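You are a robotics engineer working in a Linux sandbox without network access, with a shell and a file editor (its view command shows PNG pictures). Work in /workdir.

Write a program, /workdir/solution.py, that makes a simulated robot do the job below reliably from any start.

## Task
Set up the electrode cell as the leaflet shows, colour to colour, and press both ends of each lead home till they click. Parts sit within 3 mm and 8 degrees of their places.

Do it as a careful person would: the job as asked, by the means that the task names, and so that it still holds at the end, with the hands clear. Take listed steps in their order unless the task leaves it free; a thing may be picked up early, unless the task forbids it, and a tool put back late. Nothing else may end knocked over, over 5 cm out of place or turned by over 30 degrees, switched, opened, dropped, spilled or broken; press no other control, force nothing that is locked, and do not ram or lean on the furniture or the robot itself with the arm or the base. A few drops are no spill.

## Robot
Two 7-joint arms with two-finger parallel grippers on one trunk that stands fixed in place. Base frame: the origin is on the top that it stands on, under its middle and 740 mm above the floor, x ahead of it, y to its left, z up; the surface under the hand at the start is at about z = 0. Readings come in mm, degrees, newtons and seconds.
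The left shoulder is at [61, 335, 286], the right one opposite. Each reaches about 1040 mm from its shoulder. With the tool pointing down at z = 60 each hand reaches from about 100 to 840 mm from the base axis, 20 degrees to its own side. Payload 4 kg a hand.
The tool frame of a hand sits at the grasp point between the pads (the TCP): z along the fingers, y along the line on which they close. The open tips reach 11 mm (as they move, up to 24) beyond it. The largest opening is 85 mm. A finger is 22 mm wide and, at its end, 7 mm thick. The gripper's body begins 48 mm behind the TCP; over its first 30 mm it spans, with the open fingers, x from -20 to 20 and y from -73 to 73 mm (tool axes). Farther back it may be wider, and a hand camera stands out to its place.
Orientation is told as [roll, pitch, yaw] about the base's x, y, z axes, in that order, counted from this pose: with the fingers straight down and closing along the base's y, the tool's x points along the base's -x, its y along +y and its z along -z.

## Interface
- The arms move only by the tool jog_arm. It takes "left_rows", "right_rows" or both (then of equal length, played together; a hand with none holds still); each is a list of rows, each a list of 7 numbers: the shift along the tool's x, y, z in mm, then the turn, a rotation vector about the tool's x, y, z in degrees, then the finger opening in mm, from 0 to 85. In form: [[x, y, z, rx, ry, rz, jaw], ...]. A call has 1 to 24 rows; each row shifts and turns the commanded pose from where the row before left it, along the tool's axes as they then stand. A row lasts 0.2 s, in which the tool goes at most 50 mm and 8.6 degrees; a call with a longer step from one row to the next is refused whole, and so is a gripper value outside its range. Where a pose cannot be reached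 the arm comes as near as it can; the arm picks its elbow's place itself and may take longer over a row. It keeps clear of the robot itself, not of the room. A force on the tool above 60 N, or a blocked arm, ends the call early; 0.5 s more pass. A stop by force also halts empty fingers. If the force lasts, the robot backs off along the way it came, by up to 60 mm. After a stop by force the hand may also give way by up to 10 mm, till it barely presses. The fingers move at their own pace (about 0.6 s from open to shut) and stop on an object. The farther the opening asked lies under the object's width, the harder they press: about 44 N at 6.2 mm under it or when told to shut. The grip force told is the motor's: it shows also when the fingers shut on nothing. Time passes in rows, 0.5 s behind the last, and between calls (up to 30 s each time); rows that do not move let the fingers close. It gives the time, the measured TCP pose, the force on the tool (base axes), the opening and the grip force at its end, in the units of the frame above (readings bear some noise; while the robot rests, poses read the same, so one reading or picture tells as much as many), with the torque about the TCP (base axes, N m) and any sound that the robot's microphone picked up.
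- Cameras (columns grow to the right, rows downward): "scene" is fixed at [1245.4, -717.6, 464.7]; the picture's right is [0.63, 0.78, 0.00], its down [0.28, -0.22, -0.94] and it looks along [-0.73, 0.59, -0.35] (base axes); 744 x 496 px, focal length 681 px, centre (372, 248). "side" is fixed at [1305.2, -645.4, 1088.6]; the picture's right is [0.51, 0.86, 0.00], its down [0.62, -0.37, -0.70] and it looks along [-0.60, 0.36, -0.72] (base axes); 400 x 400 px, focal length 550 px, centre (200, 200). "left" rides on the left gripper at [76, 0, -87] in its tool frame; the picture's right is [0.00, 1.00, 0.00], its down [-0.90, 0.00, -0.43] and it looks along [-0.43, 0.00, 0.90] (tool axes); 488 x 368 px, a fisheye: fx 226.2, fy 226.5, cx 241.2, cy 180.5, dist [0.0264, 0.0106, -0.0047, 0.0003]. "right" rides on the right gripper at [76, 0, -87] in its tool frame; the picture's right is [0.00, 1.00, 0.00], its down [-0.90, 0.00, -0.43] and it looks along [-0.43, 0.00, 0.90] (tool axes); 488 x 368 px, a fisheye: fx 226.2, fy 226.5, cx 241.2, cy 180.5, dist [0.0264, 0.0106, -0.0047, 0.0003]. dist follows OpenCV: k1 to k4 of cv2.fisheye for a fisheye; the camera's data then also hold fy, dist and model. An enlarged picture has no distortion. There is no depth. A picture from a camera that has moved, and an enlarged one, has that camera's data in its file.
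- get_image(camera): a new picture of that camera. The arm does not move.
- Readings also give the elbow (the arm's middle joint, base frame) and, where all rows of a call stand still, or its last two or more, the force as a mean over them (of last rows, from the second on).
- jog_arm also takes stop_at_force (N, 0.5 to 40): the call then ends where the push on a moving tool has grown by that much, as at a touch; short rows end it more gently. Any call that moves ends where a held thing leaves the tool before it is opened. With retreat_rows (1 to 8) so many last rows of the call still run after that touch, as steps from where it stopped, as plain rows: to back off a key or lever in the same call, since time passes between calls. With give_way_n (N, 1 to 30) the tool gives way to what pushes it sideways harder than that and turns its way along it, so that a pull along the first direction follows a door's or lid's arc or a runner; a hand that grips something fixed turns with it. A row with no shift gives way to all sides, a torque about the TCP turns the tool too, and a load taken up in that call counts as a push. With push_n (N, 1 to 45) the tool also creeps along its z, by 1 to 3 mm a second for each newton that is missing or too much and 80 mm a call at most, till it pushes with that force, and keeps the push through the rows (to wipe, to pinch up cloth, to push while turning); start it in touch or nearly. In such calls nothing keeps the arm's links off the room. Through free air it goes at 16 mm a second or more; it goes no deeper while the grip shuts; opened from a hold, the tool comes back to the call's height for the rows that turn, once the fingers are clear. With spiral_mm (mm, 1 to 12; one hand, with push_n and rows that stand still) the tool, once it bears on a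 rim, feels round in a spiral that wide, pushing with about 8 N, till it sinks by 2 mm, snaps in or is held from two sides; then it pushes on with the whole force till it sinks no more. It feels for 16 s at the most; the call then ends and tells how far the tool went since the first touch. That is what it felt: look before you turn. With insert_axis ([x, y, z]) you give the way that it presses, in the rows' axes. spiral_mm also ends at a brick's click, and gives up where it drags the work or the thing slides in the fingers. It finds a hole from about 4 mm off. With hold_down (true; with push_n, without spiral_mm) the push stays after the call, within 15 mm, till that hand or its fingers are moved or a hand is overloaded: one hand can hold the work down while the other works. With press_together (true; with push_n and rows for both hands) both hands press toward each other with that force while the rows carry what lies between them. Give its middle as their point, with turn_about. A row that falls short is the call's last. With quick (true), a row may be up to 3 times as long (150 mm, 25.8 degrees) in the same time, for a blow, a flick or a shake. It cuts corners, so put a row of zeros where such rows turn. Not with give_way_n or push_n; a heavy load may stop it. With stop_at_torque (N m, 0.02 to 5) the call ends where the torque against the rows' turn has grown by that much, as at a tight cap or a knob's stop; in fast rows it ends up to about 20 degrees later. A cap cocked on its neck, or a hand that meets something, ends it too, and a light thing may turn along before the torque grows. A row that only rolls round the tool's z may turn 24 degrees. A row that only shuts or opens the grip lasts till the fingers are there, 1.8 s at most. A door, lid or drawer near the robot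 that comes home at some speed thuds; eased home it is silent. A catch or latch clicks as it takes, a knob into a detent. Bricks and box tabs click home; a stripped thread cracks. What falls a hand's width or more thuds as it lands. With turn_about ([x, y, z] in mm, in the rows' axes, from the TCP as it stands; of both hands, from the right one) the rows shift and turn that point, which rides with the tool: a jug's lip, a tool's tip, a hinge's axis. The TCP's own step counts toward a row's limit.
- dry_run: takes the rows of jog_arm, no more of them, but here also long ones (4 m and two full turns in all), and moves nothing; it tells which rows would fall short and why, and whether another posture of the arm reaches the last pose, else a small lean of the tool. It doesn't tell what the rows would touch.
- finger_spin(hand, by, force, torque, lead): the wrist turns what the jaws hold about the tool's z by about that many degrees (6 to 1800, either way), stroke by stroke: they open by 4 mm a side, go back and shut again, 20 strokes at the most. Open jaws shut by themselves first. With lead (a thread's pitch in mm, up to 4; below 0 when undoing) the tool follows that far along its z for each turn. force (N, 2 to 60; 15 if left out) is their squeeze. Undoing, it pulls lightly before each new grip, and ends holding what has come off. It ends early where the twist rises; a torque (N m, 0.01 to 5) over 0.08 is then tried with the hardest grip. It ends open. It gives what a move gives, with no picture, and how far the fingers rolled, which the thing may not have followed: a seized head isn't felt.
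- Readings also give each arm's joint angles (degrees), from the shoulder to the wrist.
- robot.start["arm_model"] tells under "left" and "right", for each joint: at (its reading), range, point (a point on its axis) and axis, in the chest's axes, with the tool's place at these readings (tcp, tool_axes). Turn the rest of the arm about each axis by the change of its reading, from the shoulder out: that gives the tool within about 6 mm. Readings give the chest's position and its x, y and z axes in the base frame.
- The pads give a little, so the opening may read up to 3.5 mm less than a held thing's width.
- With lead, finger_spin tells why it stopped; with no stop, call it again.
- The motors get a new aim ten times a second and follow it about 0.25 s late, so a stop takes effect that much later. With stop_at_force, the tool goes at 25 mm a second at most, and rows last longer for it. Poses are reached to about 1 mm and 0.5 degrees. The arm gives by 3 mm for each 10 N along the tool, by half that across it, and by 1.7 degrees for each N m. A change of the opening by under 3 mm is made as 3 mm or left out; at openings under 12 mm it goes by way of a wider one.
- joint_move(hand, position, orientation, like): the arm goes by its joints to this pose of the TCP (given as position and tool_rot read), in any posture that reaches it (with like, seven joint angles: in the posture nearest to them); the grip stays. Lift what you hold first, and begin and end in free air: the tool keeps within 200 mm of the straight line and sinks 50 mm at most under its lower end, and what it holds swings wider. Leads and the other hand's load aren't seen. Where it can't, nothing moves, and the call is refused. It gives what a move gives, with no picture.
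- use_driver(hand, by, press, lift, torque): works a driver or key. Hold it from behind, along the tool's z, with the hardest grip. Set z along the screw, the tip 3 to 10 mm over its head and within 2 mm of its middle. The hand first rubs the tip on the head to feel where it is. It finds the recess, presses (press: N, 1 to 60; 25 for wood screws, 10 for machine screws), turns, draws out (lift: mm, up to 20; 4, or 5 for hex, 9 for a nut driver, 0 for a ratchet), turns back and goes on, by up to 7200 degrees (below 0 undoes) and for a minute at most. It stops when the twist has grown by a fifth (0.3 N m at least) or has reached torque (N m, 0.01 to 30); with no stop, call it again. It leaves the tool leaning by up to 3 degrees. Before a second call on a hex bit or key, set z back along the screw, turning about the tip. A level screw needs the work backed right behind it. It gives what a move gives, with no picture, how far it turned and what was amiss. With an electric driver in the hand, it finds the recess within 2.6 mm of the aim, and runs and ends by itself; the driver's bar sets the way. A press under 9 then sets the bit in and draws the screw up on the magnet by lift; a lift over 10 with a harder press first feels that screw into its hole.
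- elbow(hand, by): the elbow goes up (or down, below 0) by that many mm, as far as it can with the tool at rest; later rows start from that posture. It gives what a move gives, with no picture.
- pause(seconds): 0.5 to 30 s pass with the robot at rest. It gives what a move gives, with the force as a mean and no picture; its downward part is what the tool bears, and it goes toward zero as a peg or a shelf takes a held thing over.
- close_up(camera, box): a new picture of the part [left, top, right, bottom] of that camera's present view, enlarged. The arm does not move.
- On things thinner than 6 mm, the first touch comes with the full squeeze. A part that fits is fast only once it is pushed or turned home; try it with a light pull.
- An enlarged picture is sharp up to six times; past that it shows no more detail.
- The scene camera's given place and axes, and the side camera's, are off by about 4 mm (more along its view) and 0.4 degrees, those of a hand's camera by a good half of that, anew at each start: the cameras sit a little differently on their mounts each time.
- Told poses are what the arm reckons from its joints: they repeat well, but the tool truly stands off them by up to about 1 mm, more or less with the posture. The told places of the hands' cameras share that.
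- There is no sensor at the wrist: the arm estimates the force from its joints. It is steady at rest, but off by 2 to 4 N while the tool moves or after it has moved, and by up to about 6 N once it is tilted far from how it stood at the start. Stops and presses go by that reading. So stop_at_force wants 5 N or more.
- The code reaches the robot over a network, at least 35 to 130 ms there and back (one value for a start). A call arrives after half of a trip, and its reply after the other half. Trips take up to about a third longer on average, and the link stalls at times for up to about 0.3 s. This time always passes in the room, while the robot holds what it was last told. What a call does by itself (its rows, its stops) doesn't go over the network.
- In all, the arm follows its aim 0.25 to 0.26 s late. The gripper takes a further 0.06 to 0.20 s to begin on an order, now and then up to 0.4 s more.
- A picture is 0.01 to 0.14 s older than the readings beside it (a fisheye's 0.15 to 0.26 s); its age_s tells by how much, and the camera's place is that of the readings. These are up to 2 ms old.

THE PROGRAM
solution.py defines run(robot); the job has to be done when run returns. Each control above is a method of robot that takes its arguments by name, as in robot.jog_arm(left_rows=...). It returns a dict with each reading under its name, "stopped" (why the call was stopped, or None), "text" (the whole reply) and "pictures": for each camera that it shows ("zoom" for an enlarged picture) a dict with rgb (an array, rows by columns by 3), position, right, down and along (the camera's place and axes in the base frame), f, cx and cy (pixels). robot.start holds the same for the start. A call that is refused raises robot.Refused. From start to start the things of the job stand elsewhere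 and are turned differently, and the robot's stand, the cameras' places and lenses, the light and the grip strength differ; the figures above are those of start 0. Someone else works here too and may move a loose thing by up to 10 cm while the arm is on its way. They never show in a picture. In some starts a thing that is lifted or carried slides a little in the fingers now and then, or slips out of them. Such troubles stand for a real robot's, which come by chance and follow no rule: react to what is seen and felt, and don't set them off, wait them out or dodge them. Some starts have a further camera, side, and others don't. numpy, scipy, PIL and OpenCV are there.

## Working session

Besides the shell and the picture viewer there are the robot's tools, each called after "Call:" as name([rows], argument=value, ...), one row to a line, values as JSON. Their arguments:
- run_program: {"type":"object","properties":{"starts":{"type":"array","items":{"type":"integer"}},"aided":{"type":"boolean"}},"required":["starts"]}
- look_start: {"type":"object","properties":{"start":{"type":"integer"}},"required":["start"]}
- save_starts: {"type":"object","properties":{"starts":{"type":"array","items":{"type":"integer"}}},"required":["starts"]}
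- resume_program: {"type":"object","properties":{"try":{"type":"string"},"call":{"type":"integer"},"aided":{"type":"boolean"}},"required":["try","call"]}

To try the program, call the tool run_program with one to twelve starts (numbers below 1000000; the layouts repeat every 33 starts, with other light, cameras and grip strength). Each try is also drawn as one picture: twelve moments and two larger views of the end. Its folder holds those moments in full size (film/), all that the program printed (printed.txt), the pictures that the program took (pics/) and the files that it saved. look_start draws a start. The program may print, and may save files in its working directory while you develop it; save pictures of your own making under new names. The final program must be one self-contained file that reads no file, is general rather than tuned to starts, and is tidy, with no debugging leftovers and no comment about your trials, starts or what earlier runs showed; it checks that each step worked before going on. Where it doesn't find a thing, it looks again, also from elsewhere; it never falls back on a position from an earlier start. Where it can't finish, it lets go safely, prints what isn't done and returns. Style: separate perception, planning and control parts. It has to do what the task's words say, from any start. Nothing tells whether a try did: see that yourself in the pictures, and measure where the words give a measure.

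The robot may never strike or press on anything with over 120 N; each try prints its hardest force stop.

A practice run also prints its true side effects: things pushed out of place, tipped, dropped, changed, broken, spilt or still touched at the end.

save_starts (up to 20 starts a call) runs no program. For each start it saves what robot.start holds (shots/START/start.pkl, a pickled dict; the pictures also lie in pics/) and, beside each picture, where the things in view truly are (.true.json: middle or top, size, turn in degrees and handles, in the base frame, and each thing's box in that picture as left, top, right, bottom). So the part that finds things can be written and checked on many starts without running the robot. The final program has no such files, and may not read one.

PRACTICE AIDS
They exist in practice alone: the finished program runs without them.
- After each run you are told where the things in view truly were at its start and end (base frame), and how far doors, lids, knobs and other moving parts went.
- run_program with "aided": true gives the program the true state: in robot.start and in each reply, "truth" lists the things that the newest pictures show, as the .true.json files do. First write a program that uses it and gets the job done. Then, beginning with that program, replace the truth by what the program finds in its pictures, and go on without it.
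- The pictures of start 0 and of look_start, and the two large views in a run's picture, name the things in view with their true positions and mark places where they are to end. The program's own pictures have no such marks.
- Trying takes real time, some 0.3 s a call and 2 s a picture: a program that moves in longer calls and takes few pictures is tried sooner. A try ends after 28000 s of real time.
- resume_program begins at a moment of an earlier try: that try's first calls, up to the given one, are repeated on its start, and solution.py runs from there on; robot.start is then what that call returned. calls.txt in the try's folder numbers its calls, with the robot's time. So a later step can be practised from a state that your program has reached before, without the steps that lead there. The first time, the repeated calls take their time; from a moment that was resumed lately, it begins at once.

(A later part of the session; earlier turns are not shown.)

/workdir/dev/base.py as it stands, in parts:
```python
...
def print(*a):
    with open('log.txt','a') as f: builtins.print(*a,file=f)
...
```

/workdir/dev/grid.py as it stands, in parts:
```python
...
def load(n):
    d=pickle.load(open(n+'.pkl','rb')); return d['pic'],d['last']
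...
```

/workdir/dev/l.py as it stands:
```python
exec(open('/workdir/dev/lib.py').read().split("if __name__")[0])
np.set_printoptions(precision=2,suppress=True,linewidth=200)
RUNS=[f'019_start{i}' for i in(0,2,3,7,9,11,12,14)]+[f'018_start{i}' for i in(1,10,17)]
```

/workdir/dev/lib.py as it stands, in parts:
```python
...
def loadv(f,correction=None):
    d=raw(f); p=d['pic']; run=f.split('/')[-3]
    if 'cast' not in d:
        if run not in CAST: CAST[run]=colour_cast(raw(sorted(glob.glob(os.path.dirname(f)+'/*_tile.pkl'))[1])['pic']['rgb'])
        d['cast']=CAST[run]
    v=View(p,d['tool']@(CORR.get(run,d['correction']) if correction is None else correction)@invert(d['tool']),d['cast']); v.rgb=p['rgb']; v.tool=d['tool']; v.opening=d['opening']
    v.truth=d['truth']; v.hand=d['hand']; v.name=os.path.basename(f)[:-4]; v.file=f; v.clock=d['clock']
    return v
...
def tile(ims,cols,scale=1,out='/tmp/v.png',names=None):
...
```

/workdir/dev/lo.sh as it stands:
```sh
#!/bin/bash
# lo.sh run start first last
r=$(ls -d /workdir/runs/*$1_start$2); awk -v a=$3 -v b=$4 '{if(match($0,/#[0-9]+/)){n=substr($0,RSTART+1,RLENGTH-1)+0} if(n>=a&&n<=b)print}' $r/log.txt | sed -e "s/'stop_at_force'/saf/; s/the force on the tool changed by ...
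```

```bash
cd /workdir; dev/lo.sh 042 50 695 707 | cut -c1-330; cat src/d_motion.py
```

```text
>  #695 refine red plug = True [ 576.1 -336.1   10.4]z[-0.61, 0.75, 0.26]y40.6 d[ 0.1 -0.   0. ] true#695 [578, -337, 9] y-121 t73 
  #696 t1076.5 r5 [571.9, -330.5, 66.7] [0, 0, 130] F [-0.6, 0.1, 2.0] o 20.0 {saf: 6.0} 
  #697 t1077.8 r4 [571.2, -331.9, 50.8] [0, 0, 129] F [-0.7, 1.1, 1.2] o 20.0 {saf: 6.0} 
  #698 t1080.0 r8 [571.1, -330.2, 30.6] [0, 0, 130] F [0.1, 1.0, 0.9] o 20.0 {saf: 6.0} 
  #699 t1080.9 r1 [571.2, -330.2, 30.9] [0, 0, 130] F [0.0, 1.0, 1.1] o 12.0  
  #700 t1083.2 r8 [571.6, -329.4, 66.6] [0, 0, 130] F [0.0, 1.2, 0.6] o 12.0 {saf: 12} 
> #700 take red plug  
  #701 t1088.6 r24 [600.6, -236.7, 203.4] [-6, 15, -92] F [-0.3, 0.8, -1.0] o 12.0  
  #702 t1090.4 r4 [599.9, -236.8, 112.0] [-5, 14, -92] F [-2.4, 0.0, 6.0] o 12.0  ['stops so far: 1, the hardest at 68 N', 'STOP 4 (right hand): the force on the tool passed its limit at 68 N (the readings are from after the stop)
> #702 insert red plug TROUBLE the arm was stopped on its way true#702 [598, -222, 93] y2 t87
  #703 t1092.7 r8 [601.1, -236.8, 112.5] [-6, 15, -92] F [-0.3, 0.7, 4.3] o 12.0  ['stops so far: 2, the hardest at 68 N', 'STOP 8 (right hand): the force on the tool passed its limit at 60 N (the readings are from after the stop)
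> #703 insert red plug TROUBLE the arm was stopped on its way true#703 [599, -221, 94] y1 t88
  #704 t1095.3 r8 [600.7, -237.1, 112.2] [-5, 15, -92] F [-3.7, -1.3, 4.9] o 12.0  ['stops so far: 3, the hardest at 68 N', 'STOP 8 (right hand): the force on the tool passed its limit at 68 N (the readings are from after the stop
> #704 insert red plug TROUBLE the arm was stopped on its way true#704 [599, -222, 93] y2 t88
>#704 attempt red plug TROUBLE the arm was stopped on its way true#704 [599, -222, 93] y2 t88
  #705 t1100.7 r24 [571.8, -330.3, 185.0] [0, 0, 130] F [1.0, 0.0, 1.4] o 12.0  ['stops so far: 3, the hardest at 68 N']
  #706 t1102.0 r3 [571.6, -330.4, 65.7] [0, 0, 130] F [0.6, 0.4, 0.4] o 12.0  ['stops so far: 3, the hardest at 68 N']
  #707 t1103.0 r2 [571.5, -329.9, 60.1] [0, 0, 130] F [0.7, 0.6, 0.4] o 12.0 {saf: 6.0} ['stops so far: 3, the hardest at 68 N']


# ======================================================================================
# Planning
# ======================================================================================

class Arm:
    """Kinematics of one arm."""

    UPPER, FORE, WRIST = 421.0, 314.0, 310.0
    SWIVELS = np.array([0.0, -22, 22, -45, 45, -70, 70])

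    def __init__(self, model, chest):
        self.limits = np.radians(model["range"])
        self.limits[3, 0] = np.radians(12)                # never quite stretched
        self.axes = unit(model["axis"]) @ chest[:3, :3].T
        self.points = carry(chest, model["point"])
        self.tool = chest @ pose(model["tcp"], np.array(model["tool_axes"]).T)
        self.tool, self.points, self.axes = self.forward(-np.radians(model["at"]))
        self.shoulder = np.r_[self.points[0, :2], self.points[1, 2]]
        self.base = frame(Z, np.cross(self.axes[1], Z))
        self.signs = np.sign([a @ self.base[:, 2 - i % 2] for i, a in enumerate(self.axes)])

    def forward(self, q):
        """Tool pose, and a point and the direction of each joint's axis."""
        turns = turn(self.axes, np.degrees(q))
        joints = pose(self.points - (turns @ self.points[..., None])[..., 0], turns)
        T, points, axes = np.eye(4), [], []
        for i in range(7):
            T = T @ joints[..., i, :, :]
            points.append(carry(T, self.points[i]))
            axes.append(T[..., :3, :3] @ self.axes[i])
        return T @ self.tool, np.stack(points, -2), np.stack(axes, -2)

    def solve(self, T, q, rounds=4):
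        """The joint angles nearest to q that reach T, and by how much they miss it."""
        for _ in range(rounds):
            now, points, axes = self.forward(q)
            error = np.r_[(origin(T) - origin(now)) / 300, np.radians(rotvec(T[:3, :3] @ now[:3, :3].T))]
            J = np.c_[np.cross(axes, origin(now) - points) / 300, axes].T
            step = J.T @ np.linalg.solve(J @ J.T + 3e-4 * np.eye(6), error)
            q = q + step * min(1.0, 0.3 / max(abs(step).max(), 1e-9))
        return q, 300 * norm(error)

    def slack(self, q):
        """Degrees from each joint to its nearer end."""
        return np.degrees(np.minimum(q - self.limits[:, 0], self.limits[:, 1] - q))

    def follow(self, q, path, slack=3.0):
        """The joint angles along a path of poses, or None if the arm can't follow it."""
        slack = np.minimum(slack, self.slack(q) - 0.5)
        track = []
        for T in path:
            q, miss = self.solve(T, q, 3)
            if miss > 3 or (self.slack(q) < slack).any():
                return None
            track.append(q)
        return np.array(track)

    def postures(self, T):
        """Joint angles for each swivel of the elbow and either bend of the wrist; the elbows."""
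        reach = (origin(T) - self.WRIST * axis(T, 2) - self.shoulder)[..., None, :] @ self.base
        length = norm(reach)[..., None]
        u = reach / length
        along = np.minimum((length ** 2 + self.UPPER ** 2 - self.FORE ** 2) / (2 * length), self.UPPER - 1e-3)
        up = unit(Z - u * u[..., 2:])
        swivel = np.radians(self.SWIVELS)[:, None]
        out = up * np.cos(swivel) + np.cross(u, up) * np.sin(swivel)
        elbow = u * along + out * np.sqrt(self.UPPER ** 2 - along ** 2)
        upper, fore = unit(elbow), unit(reach - elbow)
        hinge = unit(np.cross(out, u)) * self.signs[3]
        a1 = np.degrees(np.arctan2(upper[..., 1], upper[..., 0]))
        a2, a4 = angle(upper, Z), angle(upper, fore) * self.signs[3]
        R = turn(Z, a1) @ turn(Y, a2)
        hinge = (hinge[..., None, :] @ R)[..., 0, :]
        a3 = np.degrees(np.arctan2(-hinge[..., 0], hinge[..., 1]))
        R = R @ turn(Z, a3) @ turn(Y, a4)
        back = abs(a3) > 110                              # the same place with the shoulder leaning back
        a1, a2, a3 = a1 + 180 * back, np.where(back, -a2, a2), a3 + 180 * back
        W = R.swapaxes(-1, -2) @ self.base.T @ T[..., None, :3, :3] @ self.tool[:3, :3].T @ self.base
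        a5 = np.degrees(np.arctan2(W[..., 1, 2], W[..., 0, 2]))
        a6 = np.degrees(np.arccos(np.clip(W[..., 2, 2], -1, 1)))
        a7 = np.degrees(np.arctan2(W[..., 2, 1], -W[..., 2, 0]))
        q = np.concatenate([np.stack([a1, a2, a3, a4, a5, a6, a7], -1),
                            np.stack([a1, a2, a3, a4, a5 + 180, -a6, a7 + 180], -1)], -2)
        return np.radians((q * self.signs + 180) % 360 - 180), elbow @ self.base.T + self.shoulder

    def raised(self, T, height):
        """A pose lifted to at least this height, and drawn in as far as the arm's length asks."""
        T = shifted(T, Z * max(0.0, height - T[2, 3]))
        reach = origin(T) - self.WRIST * axis(T, 2) - self.shoulder
        excess = norm(reach[:2]) - np.sqrt(max((self.UPPER + self.FORE - 13) ** 2 - reach[2] ** 2, 0))
        return shifted(T, -unit(reach * [1, 1, 0]) * max(excess, 0))

    def links(self, elbow, wrist):
        """Spheres round the upper arm and the forearm."""
        s = np.linspace(0, 1, 6)[:-1, None]
        elbow, wrist = elbow[..., None, :], wrist[..., None, :]
        parts = np.broadcast_arrays(elbow + 0.7 * s * (self.shoulder - elbow), elbow + (s + 0.1) * (wrist - elbow))
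        return np.concatenate(parts, -2), 65.0

    def spheres(self, q):
        T, points, _ = self.forward(q)
        return self.links(points[..., 3, :], origin(T) - self.WRIST * axis(T, 2))

    def best_postures(self, stations, world):
        """For rows of poses, each to be passed in one posture: its joint angles and its cost."""
        q, elbow = self.postures(stations)
        slack = self.slack(q).min(1)
        wrist = origin(stations) - self.WRIST * axis(stations, 2)
        room = np.tile(world.clearance(*self.links(elbow, wrist[..., None, :])).min(1), 2)
        cost = (np.exp(-np.maximum(slack, 0) / 12).sum(-1) * 3 + np.tile(abs(self.SWIVELS), 2) / 45
                + (abs(q[:, 0, :, 4]) / 2.5) ** 4 + np.exp(-np.maximum(room, 0) / 25))
        cost[(slack.min(-1) < 6) | (room < 0) | (np.ptp(q, axis=1).max(-1) > 1.2)] = np.inf
        best, rows = cost.argmin(1), np.arange(len(q))
        return q[rows, 0, best], cost[rows, best]


FINGERS = box([-14, 14], [-60, 60], [-60, 26])          # where they may be, in the tool frame


def hand_spheres(opening, load=None):
    """Spheres that cover gripper, camera, wrist and what is held: centres (tool frame), radii."""
    face, tip = opening / 2, tip_reach(opening)
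    knuckle, corner = (face + 7.5, tip - 44.5), (face + 25.5, tip - 51)
    crank = np.array([55.2, -63.5]) + opening / 85 * np.array([6.9, -23.8])
    rows = []
    for start, end, count, xs, radius in [
            ((face + 3.5, tip - 3.5), (face + 3.5, tip - 34), 6, (-7.5, 0, 7.5), 3.5),
            ((face + 9.5, tip - 10.5), (face + 9.5, tip - 38), 5, (-3, 3), 4.2),
            (knuckle, corner, 3, (-7, 7), 9), (corner, crank, 4, (-6, 6), 11),
            (crank, (30.6, -83.5), 2, (0,), 17), (knuckle, (13.2, -77.5), 3, (-12, 12), 10)]:
        for y, z in np.linspace(start, end, count):
            rows += [(x, side * y, z, radius) for x in xs for side in (-1, 1)]
    rows += [(0, y, -82, 25) for y in (-20, 20)] + [(0, 0, z, 49) for z in (-122, -150)]
    rows += [(0, 0, z, 58) for z in (-190, -230, -270, -310)]
    rows += [(-41, y, z, 20) for y in (-7, 7) for z in (-99, -113)] + [(79, 0, -102, 27), (52, 0, -115, 22)]
    rows = np.array(rows) if load is None else np.r_[rows, load]
    return rows[:, :3], rows[:, 3]


def swing(A, B, s, long_way):
    """Rotations between those of two poses: the tool's z swings over while it rolls evenly."""
    hinge, degrees = unit(np.cross(axis(A, 2), axis(B, 2))), angle(axis(A, 2), axis(B, 2))
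    rest = (turn(hinge, degrees) @ A[:3, :3]).T @ B[:3, :3]
    roll = np.degrees(np.arctan2(rest[1, 0], rest[0, 0]))
    roll -= 360 * np.sign(roll) * long_way
    return turn(hinge, s * degrees) @ A[:3, :3] @ turn(Z, s * roll), degrees + abs(roll)


def plan_route(arm, world, spheres, start, q, stations, posture, cruise):
    """Ways to the first of the stations, from where the arm can go on through the others.

    Each way is a list of legs: (poses, None) for rows, (pose, joint angles) for a joint move.
    """
    goal = stations[0]
    onward = np.concatenate([[goal]] + [straight(a, b) for a, b in zip(stations, stations[1:])])
    need = np.minimum(12.0, world.room(np.array([start, goal]), spheres) - 1)
    below = max((spheres[1] - spheres[0] @ T[2, :3]).max() for T in (start, goal))
    lowest = max(min(start[2, 3], goal[2, 3]), cruise + below)
    heights = [lowest] + [h for h in (110, 160, 200, 240, 290, 350, 420, 480) if h > lowest + 15]

    def clear(tools, track=None):
        off = origin(tools)[:, None] - origin(np.array([start, goal]))
        wanted = need + 0.15 * norm(off[..., :2]) + np.minimum(0.15 * abs(off[..., 2]), np.maximum(2 - need, 0))
        wanted = np.minimum(12.0, wanted.min(1))
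        return ((world.room(tools, spheres) >= wanted).all()
                and (track is None or world.clearance(*arm.spheres(track)).min() > -8))

    def vertical(A, B):
        return straight(A, B, 20) if gap(A, B)[0] > 1e-6 else np.zeros((0, 4, 4))

    for long_way in (False, True):
        tries = 0
        for height in heights:
            A, B = arm.raised(start, height), arm.raised(goal, height)
            count = int(np.ceil(max(1, gap(A, B)[0] / 21, swing(A, B, 1.0, long_way)[1] / 4)))
            s = np.arange(1, count + 1) / count
            across = pose(origin(A) + s[:, None] * (origin(B) - origin(A)), swing(A, B, s, long_way)[0])
            legs = [vertical(start, A), across, vertical(B, goal)]
            if tries < 2 and clear(np.concatenate(legs)):
                tries += 1
                rows = np.concatenate([leg[::-2][::-1] for leg in legs])
                track = arm.follow(q, np.concatenate([rows, onward]))
                if track is not None and world.clearance(*arm.spheres(track)).min() > -8:
                    yield [(rows, None)]
                    break
    for height in heights:
        A, B = arm.raised(start, height), arm.raised(goal, height)
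        up, down = vertical(start, A), vertical(B, goal)
        rise, sink = arm.follow(q, [start, *up]), arm.follow(arm.solve(goal, posture, 12)[0], [goal, *vertical(goal, B)])
        if rise is None or sink is None:
            continue
        track = np.linspace(rise[-1], sink[-1], 49)
        tools = arm.forward(track)[0]
        if clear(np.concatenate([up, tools[1:-1], down]), track):
            chord = np.linspace(origin(A), origin(B), 49)
            wide = norm(origin(tools) - chord).max() > 140 or tools[:, 2, 3].min() < min(A[2, 3], B[2, 3]) - 35
            stops = [i + abs(track[i:i + 13, 5]).clip(0, 0.3).argmax() for i in (12, 28) if wide]       # not with a straight wrist
            hops = [(tools[i], track[i]) for i in stops] + [(B, sink[-1])]
            yield [(up, None), *hops, (down, None)]


def plan_escape(arm, world, spheres, q):
    """For an arm that finds no way on: a joint move to somewhere near, higher up and with its joints more free.
    Gives the pose and the posture, or None if there is little to gain."""
    track = np.linspace(q, q + np.random.default_rng(0).normal(0, 0.25, (400, 7)), 9, axis=1)
    tools = arm.forward(track)[0]
    room, height = world.room(tools, spheres), tools[..., 2, 3]
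    slack = np.minimum(arm.slack(track).min(-1), np.degrees(abs(track[..., 5])))
    freedom = np.minimum(slack, 35) + np.minimum(height, 330) / 20 - norm(origin(tools - tools[0, 0])) / 40
    safe = (room > min(room[0, 0] - 1, 25)) & (height > height[0, 0] - 3) & (world.clearance(*arm.spheres(track)) > -8)
    gain = (freedom[:, -1] - freedom[:, 0]) * safe.all(1)
    return (tools[gain.argmax(), -1], track[gain.argmax(), -1]) if gain.max() > 10 else None


def plan_view(arm, world, q, target, distance, steepness=(90, 75, 60), avoid=(), dislike=None, spare=18.0):
    """Hand poses and postures to see a target from, best first, and not along the ways to avoid.
    What is to dislike about other ways is told by a function."""
    bearing, elevation, roll = grid(np.arange(0, 360, 30), steepness, np.arange(0, 360, 30))
    way = heading(bearing, elevation)
    cost = abs(elevation - steepness[0]) / (25 if len(steepness) > 2 else 3)
    keep = world.in_sight(target + way * distance, target, spare) & ((elevation < 90) | (bearing == 0))
    for other in avoid:
        keep &= angle(way, other) > 28
    way, roll, cost = way[keep], roll[keep], cost[keep]
    if dislike and len(way):
        ways, which = np.unique(way, axis=0, return_inverse=True)
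        cost += dislike(ways)[which.ravel()]
    R = frame(-way, X) @ turn(Z, roll) @ turn(Y, np.interp(distance, [200, 250, 380], [17, 7, 3]))
    tools = pose(target + way * distance - R @ origin(CAMERA), R)
    room = world.room(tools, hand_spheres(85))
    tools, cost = tools[room > 14], cost[room > 14]
    if not len(tools):
        return []
    postures, strain = arm.best_postures(tools[:, None], world)
    cost += strain + abs(postures - q).max(-1) * 1.2
    return [(tools[i], postures[i]) for i in np.argsort(cost)[:4] if np.isfinite(cost[i])]
```

```bash
cd /workdir; ls runs/042_start50/v | awk -F_ '{n=substr($1,2)+0; if(n>615&&n<726) printf "%s ",$0}'; ls runs/042_start50/film; python3 dev/ov.py 4 0.8 042_50:0621,0624,0685,0688,0691,0718,0721,0724
```

```text
v0618_check-green-plug.pkl v0621_find_sockets-.pkl v0624_inspect_end-red-plug.pkl v0627_inspect_end-red-plug.pkl v0630_inspect_end-red-plug.pkl v0633_inspect_cord-red-plug.pkl v0636_inspect_cord-red-plug.pkl v0640_refine-red-plug.pkl v0657_inspect_end-red-plug.pkl v0660_inspect_end-red-plug.pkl v0663_inspect_end-red-plug.pkl v0668_refine-red-plug.pkl v0685_inspect_end-red-plug.pkl v0688_inspect_end-red-plug.pkl v0691_inspect_end-red-plug.pkl v0695_refine-red-plug.pkl v0717_find_sockets-.pkl v0720_find_sockets-.pkl v0724_find_sockets-.pkl 00_0s.png
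01_42s.png
02_97s.png
03_136s.png
04_219s.png
05_307s.png
06_472s.png
07_648s.png
08_803s.png
09_940s.png
10_1161s.png
11_1338s.png
```

View /tmp/v.png

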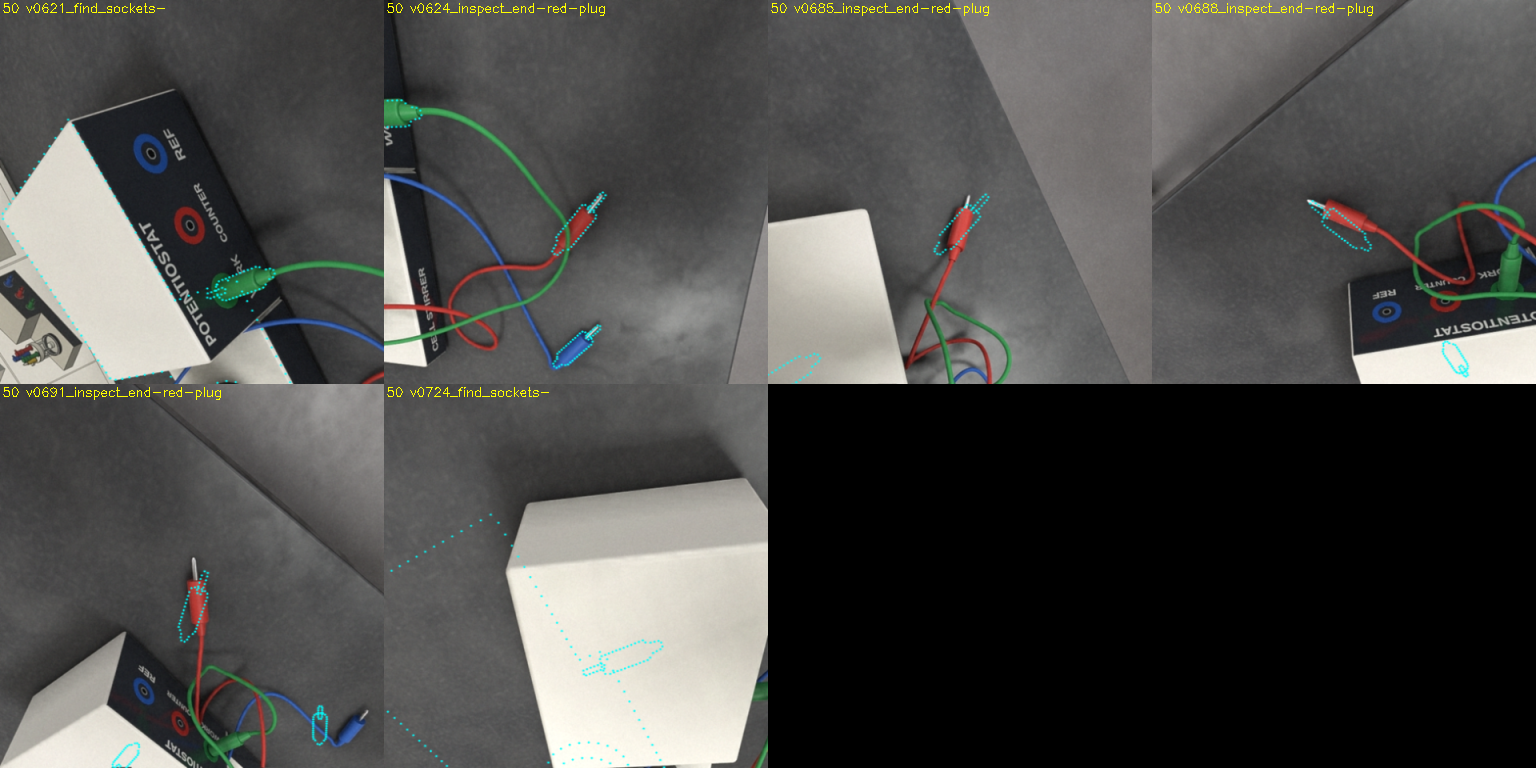

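```bash
cd /workdir; dev/lo.sh 042 50 644 682 | grep -v '^>' | cut -c1-200; python3 dev/ov.py 4 0.8 042_50:0627,0630,0633,0636,0657,0660,0663,0668
```

```text
  #644 t994.4 r1 [495.2, -290.0, 26.9] [-1, 2, 141] F [1.6, 1.9, 3.6] o 12.0  
  #645 t996.5 r8 [494.1, -290.5, 60.9] [0, 2, 141] F [0.1, -0.2, 0.3] o 11.6 {saf: 12} 
  #646 t999.2 r10 [517.8, -332.9, 63.8] [-1, 0, 141] F [0.1, 0.0, -0.1] o 11.6  
  #647 t1000.2 r2 [517.6, -332.8, 58.0] [-1, 0, 141] F [0.2, 0.5, 0.3] o 11.6 {saf: 6.0} 
  #648 t1001.1 r2 [518.9, -334.4, 52.6] [-1, 0, 141] F [0.7, 1.0, 0.4] o 11.6 {saf: 6.0} 
  #649 t1004.5 r14 [520.1, -334.1, 28.6] [-1, 0, 140] F [0.6, -0.4, 4.6] o 11.6 {saf: 6.0} 
  #650 t1005.3 r1 [518.6, -334.1, 29.1] [-1, 0, 141] F [0.1, 0.9, 1.2] o 11.6  
  #651 t1006.2 r1 [518.6, -334.1, 29.0] [-1, 0, 141] F [0.2, 0.7, 0.2] o 23.9  
  #652 t1007.4 r3 [518.8, -334.6, 48.9] [-1, 0, 141] F [1.4, 0.6, 0.5] o 23.9  
  #653 t1008.9 r1 [518.7, -334.7, 78.7] [-1, 0, 141] F [-0.4, 0.3, 0.6] o 23.9  
  #654 t1010.0 r1 [518.7, -334.7, 78.6] [-1, 0, 141] F [-0.3, 0.4, 0.7] o 45.2  
  #655 t1012.2 r8 [483.0, -336.4, 170.4] [-8, -6, 151] F [0.6, 0.7, 1.2] o 45.2  
  #658 t1016.8 r14 [503.0, -287.4, 167.7] [17, -18, -155] F [0.5, 0.2, 0.4] o 45.2  
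  #661 t1021.2 r13 [479.9, -323.4, 170.1] [14, -20, -88] F [1.0, -1.3, 0.9] o 45.2  
  #664 t1026.2 r1 [480.0, -323.3, 170.0] [14, -20, -88] F [1.0, -1.4, 1.0] o 36.0  
  #665 t1031.6 r24 [512.5, -321.9, 204.3] [0, 18, 106] F [0.4, -1.0, 0.4] o 36.0  
  #666 t1033.5 r3 [512.6, -322.0, 89.1] [0, 18, 106] F [0.4, -0.6, -0.6] o 36.0  
  #669 t1036.2 r5 [514.0, -329.2, 66.4] [0, 18, 106] F [0.6, -0.6, 0.2] o 36.0 {saf: 6.0} 
  #670 t1037.5 r4 [515.2, -334.7, 51.8] [0, 18, 106] F [-0.2, 0.1, 0.1] o 36.0 {saf: 6.0} 
  #671 t1039.8 r9 [516.9, -340.3, 31.3] [0, 18, 106] F [-0.7, -0.1, 0.5] o 36.0 {saf: 6.0} 
  #672 t1041.0 r1 [518.1, -340.8, 32.3] [0, 17, 106] F [0.1, 0.1, 1.9] o 12.0  
  #673 t1042.9 r7 [517.2, -340.7, 66.6] [0, 17, 106] F [0.6, -0.2, -1.3] o 12.0 {saf: 12} 
  #674 t1045.7 r11 [576.3, -332.6, 65.6] [-8, 32, 102] F [0.5, -1.1, -0.3] o 12.0  
  #675 t1046.7 r2 [576.4, -332.2, 59.2] [-8, 32, 102] F [0.3, -1.0, 0.0] o 12.0 {saf: 6.0} 
  #676 t1047.7 r2 [575.6, -334.9, 55.2] [-8, 32, 102] F [0.1, -2.1, 0.1] o 12.0 {saf: 6.0} 
  #677 t1050.0 r14 [575.4, -334.0, 44.0] [-8, 31, 102] F [0.2, -2.1, 0.6] o 12.0 {saf: 6.0} ["STOP 9 (right hand): the force on the tool changed by as much as was asked; the commanded pose now lies on
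  #678 t1050.7 r1 [575.1, -333.8, 44.4] [-8, 31, 102] F [0.7, -1.8, 0.9] o 12.0  
  #679 t1051.7 r1 [575.0, -333.8, 44.5] [-8, 32, 102] F [0.2, -0.6, 0.3] o 23.9  
  #680 t1052.8 r3 [569.7, -324.6, 61.1] [-8, 32, 102] F [0.9, -0.6, -0.4] o 23.9  
  #681 t1053.6 r1 [562.5, -310.6, 86.2] [-8, 32, 102] F [-0.1, 1.1, 0.0] o 23.9  
  #682 t1054.7 r1 [562.9, -310.0, 86.1] [-8, 32, 102] F [-0.5, 0.9, 0.3] o 44.8  
```

View /tmp/v.png

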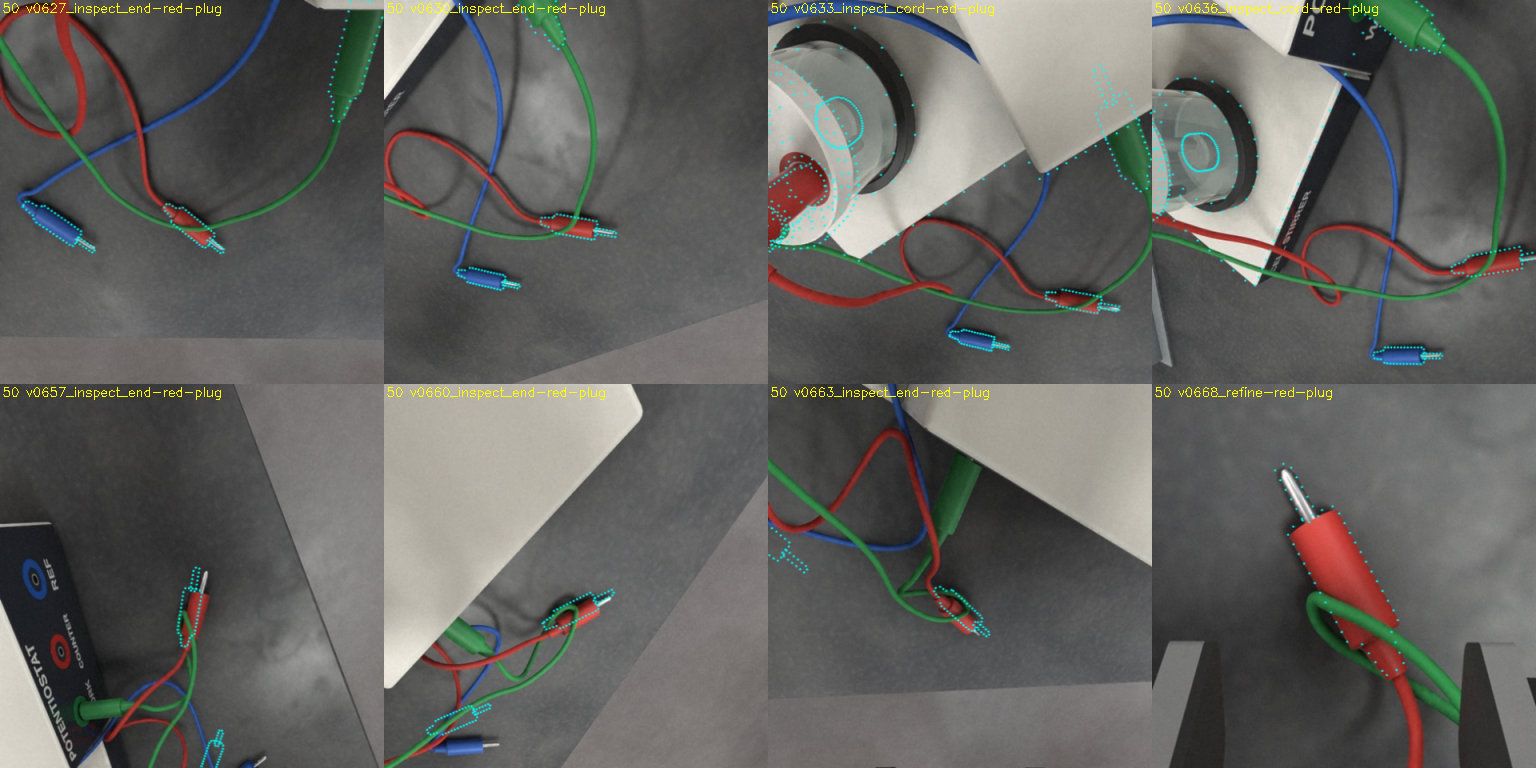

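```bash
cd /workdir; cat dev/tr.py; python3 dev/tr.py 042_16 0 530 rc,rp,gc,gp,bc,bp | cut -c1-230 | tail -40
```

```text
import pickle,glob,sys
# tr.py RUN_START first last names(short, comma)  : truth changes over time
r,s=sys.argv[1].split('_'); a,b=int(sys.argv[2]),int(sys.argv[3]); last={}
for f in sorted(glob.glob(f'/workdir/runs/{r}_start{s}/v/v*.pkl')):
    n=int(f.split('/')[-1][1:5])
    if not a<=n<=b: continue
    t=pickle.load(open(f,'rb'))['truth']; out=[]
    for k in t:
        sh=''.join(w[0] for w in k.split())
        if len(sys.argv)>4 and sh not in sys.argv[4].split(','): continue
        c=[int(x) for x in t[k]['centre']]
        if k not in last or max(abs(x-y) for x,y in zip(c,last[k]))>4: out.append(f"{sh}{c}t{t[k]['tilt']}".replace(' ','')); last[k]=c
    if out: print(f.split('/')[-1][1:24],*out)
0009_survey-.pkl gc[276,-17,30]t0 gc[622,-16,8]t90 gp[714,-290,6]t90 rc[587,-324,7]t90 rp[811,-239,6]t90 bc[481,6,8]t90 bp[733,-84,6]t90
0076_in_hand-glass.pkl gc[454,-120,91]t1
0086_check-glass.pkl gc[455,-117,65]t0
0274_inspect_end-blue-c gc[642,-49,11]t153 gp[959,-46,6]t90 rc[1948,442,9]t89 rp[2090,262,6]t90 bc[464,-253,9]t88 bp[671,-3,14]t58
0301_inspect_end-blue-c gc[545,-49,26]t152 gp[827,-47,6]t90 bc[410,-319,7]t90 bp[553,-23,20]t38
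0327_sight-blue-connect gc[714,-107,14]t118 bc[471,-101,174]t10 bp[500,-202,13]t62
0338_sight-blue-connect bp[461,-26,6]t90
0364_check-blue-connect bc[465,-99,148]t3
0411_inspect_end-green- gc[695,-331,11]t90 gp[731,-173,6]t90
0433_sight-green-connec gc[444,-133,173]t6 gp[471,-305,6]t90
0471_check-green-connec gc[441,-134,148]t3
```

```bash
cd /workdir; python3 dev/tr.py 042_38 0 545 rc,rp,gc,gp,bc,bp | cut -c1-230 | tail -40
```

```text
0009_survey-.pkl gc[289,-285,30]t0 gc[734,-246,7]t90 gp[843,-203,6]t90 rc[655,-10,8]t90 rp[859,-147,6]t90 bc[518,28,8]t90 bp[801,-18,6]t90
0068_refine-glass.pkl gc[219,-247,30]t0
0098_in_hand-glass.pkl gc[454,-117,92]t0
0108_check-glass.pkl gc[455,-118,65]t0
0297_inspect_end-blue-c gc[-1405,-1356,-734]t87 gp[-1541,-1061,-734]t90 bc[408,-294,10]t90 bp[570,-32,7]t83
0325_inspect_end-blue-c bc[523,-334,10]t90
0352_inspect_end-blue-c bc[535,-332,6]t90
0377_sight-blue-connect bc[473,-102,174]t4 bp[433,-289,6]t90
0403_check-blue-connect bc[471,-103,148]t1
0433_inspect_end-red-co rc[640,-304,8]t90 rp[854,-147,6]t90
0457_sight-red-connecto rc[464,-131,176]t2 rp[494,-283,8]t96
0485_check-red-connecto rc[465,-133,147]t1
```

```bash
cd /workdir; cat > dev/tn.py <<'E'
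import pickle,glob,sys
r,s=sys.argv[1].split('_'); a,b=int(sys.argv[2]),int(sys.argv[3]); last=None; out=[]
for f in sorted(glob.glob(f'/workdir/runs/{r}_start{s}/v/v*.pkl')):
    n=int(f.split('/')[-1][1:5])
    if not a<=n<=b: continue
    t=pickle.load(open(f,'rb'))['truth'].get(sys.argv[4])
    if t and t['n']!=last: last=t['n']; out.append(f"#{t['n']}{[int(x) for x in t['centre']]}".replace(' ',''))
print(*out)
E
python3 dev/tn.py 042_16 0 280 'red connector'; python3 dev/tn.py 042_38 0 300 'green connector'; dev/lo.sh 042 16 244 272 | grep -v REFUSED | cut -c1-200; dev/lo.sh 042 38 270 294 | cut -c1-200
```

```text
#9[587,-324,7] #12[587,-324,7] #15[587,-324,7] #18[587,-324,7] #21[587,-324,7] #24[587,-324,7] #29[587,-324,7] #32[587,-324,7] #35[587,-324,7] #39[587,-324,7] #42[587,-324,7] #45[587,-324,7] #48[587,-324,7] #51[587,-324,7] #52[587,-324,7] #55[587,-324,7] #58[587,-324,7] #61[587,-324,7] #64[587,-324,7] #68[587,-324,7] #76[587,-324,7] #86[587,-324,7] #89[587,-324,7] #92[587,-324,7] #96[587,-324,7] #104[587,-324,7] #115[587,-324,7] #118[587,-324,7] #121[587,-324,7] #125[587,-324,7] #133[587,-324,7] #143[587,-324,7] #147[587,-324,7] #155[587,-324,7] #157[587,-324,7] #168[587,-324,7] #172[587,-324,7] #180[587,-324,7] #182[587,-324,7] #193[587,-324,7] #197[587,-324,7] #206[587,-324,7] #208[587,-324,7] #219[587,-324,7] #223[587,-324,7] #231[587,-324,7] #233[587,-324,7] #244[587,-324,7] #247[587,-324,7] #250[587,-324,7] #253[587,-324,7] #257[587,-324,7] #274[1948,442,9] #277[1948,442,9] #280[1948,442,9]
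#9[734,-246,7] #12[734,-246,7] #15[734,-246,7] #18[734,-246,7] #21[734,-246,7] #24[734,-246,7] #29[734,-246,7] #32[734,-246,7] #35[734,-246,7] #39[734,-246,7] #42[734,-246,7] #45[734,-246,7] #48[734,-246,7] #51[734,-246,7] #52[734,-246,7] #55[734,-246,7] #58[734,-246,7] #61[734,-246,7] #64[734,-246,7] #68[734,-246,7] #71[734,-246,7] #74[734,-246,7] #77[734,-246,7] #80[734,-246,7] #83[734,-246,7] #86[734,-246,7] #90[734,-246,7] #98[734,-246,7] #108[734,-246,7] #111[734,-246,7] #114[734,-246,7] #119[734,-246,7] #127[734,-246,7] #138[734,-246,7] #141[734,-246,7] #144[734,-246,7] #148[734,-246,7] #156[734,-246,7] #167[734,-246,7] #171[734,-246,7] #179[734,-246,7] #181[734,-246,7] #192[734,-246,7] #196[734,-246,7] #204[734,-246,7] #206[734,-246,7] #217[734,-246,7] #221[734,-246,7] #229[734,-246,7] #231[734,-246,7] #242[734,-246,7] #246[734,-246,7] #254[734,-246,7] #256[734,-246,7] #267[734,-246,7] #270[734,-246,7] #273[734,-246,7] #276[734,-246,7] #280[734,-246,7] #297[-1405,-1356,-734] #300[-1405,-1356,-734]
> #244 check green electrode = True [ 443.7 -130.   123.3]z[0.01, -0.01, 1.0]y1.3 d[ 0.3  0.7 -0.1] true#244 [443, -131, 106] y-61 t0 
>#244 attempt green electrode  
  #245 t370.1 r5 [448.6, -17.1, 171.5] [-8, -6, -179] F [-1.6, -0.7, -1.7] o 17.6  
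  #248 t374.5 r13 [407.9, 16.9, 159.6] [25, -10, -117] F [-1.4, 0.9, -0.4] o 17.6  
  #251 t378.2 r10 [428.4, -52.6, 157.8] [26, -8, -60] F [-1.5, 1.1, -0.2] o 17.6  
>      ends ['blue connector']  [136, 55, 34]
> #253 inspect_end blue connector = True [478.5   4.1   7.5]z[0.77, -0.63, -0.04]y50.7 d[ 1.4  0.2 -0.2] true#253 [481, 6, 8] y51 t90 
> #253 plan_install blue connector = Plan(inf) 
> #253 plan_fetch blue connector = Plan(8.5 tilt 90 G[  0.4  18.9 -12.5] to [ 460.3 -256.5    7.5]z[0.77, -0.63, 0.0]y50.8) 
  #254 t383.2 r1 [428.3, -52.3, 157.8] [26, -8, -60] F [-0.8, 1.3, 0.5] o 21.6  
  #255 t388.6 r24 [471.7, 9.9, 87.9] [0, -3, 141] F [-0.7, 1.5, 0.5] o 21.6  
>      share 0.82
>   #257 refine blue connector = True [479.1   4.    7.5]z[0.78, -0.63, -0.04]y51.1 d[ 0.6 -0.2  0. ] true#257 [481, 6, 8] y51 t90 
  #258 t391.2 r5 [471.6, 10.1, 62.9] [0, -3, 141] F [-2.7, 0.8, -0.8] o 21.6 {saf: 6.0} 
  #259 t392.6 r4 [470.8, 11.0, 47.1] [0, -2, 140] F [-3.2, 0.6, 0.2] o 21.6 {saf: 6.0} 
  #260 t394.9 r9 [470.4, 11.7, 27.5] [0, -2, 140] F [-1.6, 1.1, 1.1] o 21.6 {saf: 6.0} 
  #261 t396.1 r1 [470.4, 11.8, 27.4] [0, -2, 141] F [-1.6, 1.2, 1.5] o 14.8  ['heard: thud']
  #262 t398.3 r8 [469.9, 12.3, 62.9] [0, -2, 141] F [-1.3, -0.5, -1.0] o 14.8 {saf: 12} ['heard: thud, thud']
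>  #262 take blue connector  
  #263 t401.9 r15 [451.7, -248.5, 62.3] [0, 0, 141] F [-1.2, 0.9, 0.5] o 14.8  
  #264 t402.8 r2 [451.3, -248.4, 56.1] [0, 0, 141] F [-0.5, 2.0, 1.1] o 14.8 {saf: 6.0} 
  #265 t403.8 r1 [451.2, -248.2, 52.0] [0, 0, 140] F [0.6, 1.7, 0.2] o 14.8 {saf: 6.0} 
  #266 t407.3 r14 [450.4, -249.4, 27.4] [0, 0, 141] F [-2.5, 0.6, 1.7] o 14.8 {saf: 6.0} ["STOP 14 (right hand): the force on the tool changed by as much as was asked; the commanded pose now lies on t
  #267 t408.1 r1 [450.4, -249.4, 27.4] [0, 0, 141] F [-2.3, 0.7, 1.4] o 14.8  
  #268 t409.0 r1 [450.4, -249.4, 27.3] [0, 0, 141] F [-2.4, 0.5, 1.0] o 26.8  
  #269 t410.2 r3 [450.8, -249.0, 47.8] [0, 0, 141] F [-1.3, 1.7, -0.8] o 26.8  
  #270 t410.9 r1 [450.0, -249.6, 77.7] [0, 0, 141] F [-1.3, 1.0, -1.1] o 26.8  
  #271 t411.9 r1 [449.9, -249.8, 77.7] [0, 0, 141] F [-1.8, 1.2, -0.8] o 44.8  
>   #271 let_go blue connector  [ 460.1 -257.3    8. ]z[0.78, -0.63, -0.0]y50.9  true#271 [464, -253, 9] y69 t88 
>  #271 put_down blue connector  
> #271 fetch blue connector  
  #272 t413.4 r4 [448.6, -238.5, 174.4] [-1, -8, 121] F [-0.1, 1.9, -0.8] o 44.8  
  #271 t413.0 r17 [418.9, -0.3, 144.0] [30, 4, -113] F [0.9, 0.9, 0.8] o 17.5  
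  #274 t415.8 r4 [482.4, 46.9, 169.7] [15, -19, -121] F [1.1, -1.9, 0.0] o 17.5  
>      ends ['blue connector']  [107, 0, 17]
> #276 inspect_end blue connector = True [518.   24.8   8.1]z[0.99, -0.12, -0.07]y83.3 d[2.6 5.2 0.5] true#276 [518, 28, 8] y86 t90 
> #276 plan_install blue connector = Plan(inf) 
> #276 plan_fetch blue connector = Plan(8.0 tilt 75 G[-0.8 20.8 -6.9] to [ 400.1 -298.4    7.5]z[0.99, -0.12, 0.0]y83.1) 
  #277 t421.8 r1 [482.5, 47.3, 170.0] [15, -19, -122] F [1.9, -2.2, 0.2] o 21.6  
  #278 t425.0 r13 [532.4, 22.9, 86.4] [0, -19, 173] F [0.0, -2.4, 2.3] o 21.6  
>      share 0.66
>   #280 refine blue connector = True [518.7  25.1   8. ]z[0.99, -0.09, -0.07]y84.9 d[ 0.7  0.4 -0.1] true#280 [518, 28, 8] y86 t90 
  #281 t427.9 r5 [524.4, 23.8, 63.2] [0, -19, 173] F [0.4, -0.8, 2.0] o 21.6 {saf: 6.0} 
  #282 t429.2 r4 [520.1, 25.5, 48.0] [0, -19, 173] F [0.5, -0.6, 1.6] o 21.6 {saf: 6.0} 
  #283 t431.4 r8 [513.4, 25.1, 29.1] [0, -19, 173] F [-0.2, -0.4, 1.8] o 21.6 {saf: 6.0} 
  #284 t432.6 r1 [513.1, 25.1, 30.1] [0, -19, 173] F [1.5, -0.6, 4.0] o 14.9  
  #285 t434.6 r7 [512.9, 25.2, 64.5] [0, -19, 173] F [0.7, -0.5, 0.0] o 14.9 {saf: 12} ['heard: thud, thud']
>  #285 take blue connector  
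  #286 t438.8 r17 [392.5, -299.2, 63.2] [0, -15, 174] F [0.9, -1.1, 0.9] o 14.4  
  #287 t439.8 r2 [392.9, -299.3, 57.3] [0, -15, 174] F [1.1, -0.7, 0.9] o 14.4 {saf: 6.0} 
  #288 t440.6 r1 [393.6, -297.2, 54.2] [0, -15, 173] F [-0.6, 0.6, 1.3] o 14.4 {saf: 6.0} 
  #289 t444.2 r14 [392.9, -298.3, 31.1] [0, -15, 174] F [0.8, -0.7, 2.4] o 13.9 {saf: 6.0} ["STOP 14 (right hand): the force on the tool changed by as much as was asked; the commanded pose now lies on
  #290 t445.0 r1 [393.0, -298.3, 31.1] [0, -15, 174] F [0.7, -0.8, 2.2] o 13.9  
  #291 t446.1 r1 [393.0, -298.3, 31.1] [0, -15, 174] F [0.7, -0.7, 2.2] o 25.9  
  #292 t447.3 r3 [397.8, -298.9, 51.0] [0, -14, 174] F [1.5, -0.1, 1.4] o 25.9  
  #293 t448.1 r1 [406.2, -300.1, 80.2] [0, -14, 174] F [-0.6, 0.0, 1.4] o 25.9  
  #294 t449.1 r1 [405.9, -300.0, 79.8] [0, -14, 174] F [-0.8, -0.7, 1.2] o 45.1  
>   #294 let_go blue connector  [ 400.3 -299.     9.5]z[0.99, -0.11, 0.01]y83.4  true#294 [408, -294, 10] y122 t90 
>  #294 put_down blue connector  
> #294 fetch blue connector  
```

```bash
cd /workdir; cat > /tmp/a.py <<'E'
exec(open('/workdir/dev/l.py').read())
ims=[]
for r in('042_start16','042_start38'):
    for f in sorted(glob.glob(f'/workdir/runs/{r}/v/v00[01]*survey*'))[2:4]: ims.append(loadv(f).rgb)
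print([i.shape for i in ims]); tile([cv2.resize(i,(760,int(760*i.shape[0]/i.shape[1]))) for i in ims],2,1)
E
python3 /tmp/a.py; grep -n "thud" runs/042_*/log.txt runs/032_*/log.txt | sed 's/jog_a.*F \[//' | cut -c6-130
```

```text
[(488, 488, 3), (488, 488, 3), (488, 488, 3), (488, 488, 3)]
042_start16/log.txt:288:  #261 t396.1 -1.6, 1.2, 1.5] o 14.8  ['heard: thud']
042_start16/log.txt:289:  #262 t398.3 -1.3, -0.5, -1.0] o 14.8 {'stop_at_force': 12} ['heard: thud, thud']
042_start16/log.txt:350:  #319 t486.5 -0.6, 3.3, -0.2] o 14.4  ['heard: thud']
042_start38/log.txt:317:  #285 t434.6 0.7, -0.5, 0.0] o 14.9 {'stop_at_force': 12} ['heard: thud, thud']
042_start40/log.txt:73:  #74 t108.6 -0.1, 0.7, 0.1] o 50.9  ['heard: thud', 'stopped in row 6 (right hand): the held thing le
042_start44/log.txt:1208:  #1382 t2270.7 joint l0 [486.9, 430.2, 71.3] [-1, -28, 158] F [-1.6, 0.6, -1.2] o 13.6  ['heard: th
042_start44/log.txt:1210:  #1383 t2274.0 -1.1, 0.1, -1.7] o 4.9  ['heard: thud', 'stopped in row 14 (left hand): the held thi
042_start44/log.txt:1212:  #1384 t2274.9 0.6, 1.1, 1.3] o 85.3  ['heard: thud, thud']
032_start5/log.txt:285:  #267 t380.5 0.3, 0.0, -0.5] o 14.7  ['heard: thud, thud']
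```

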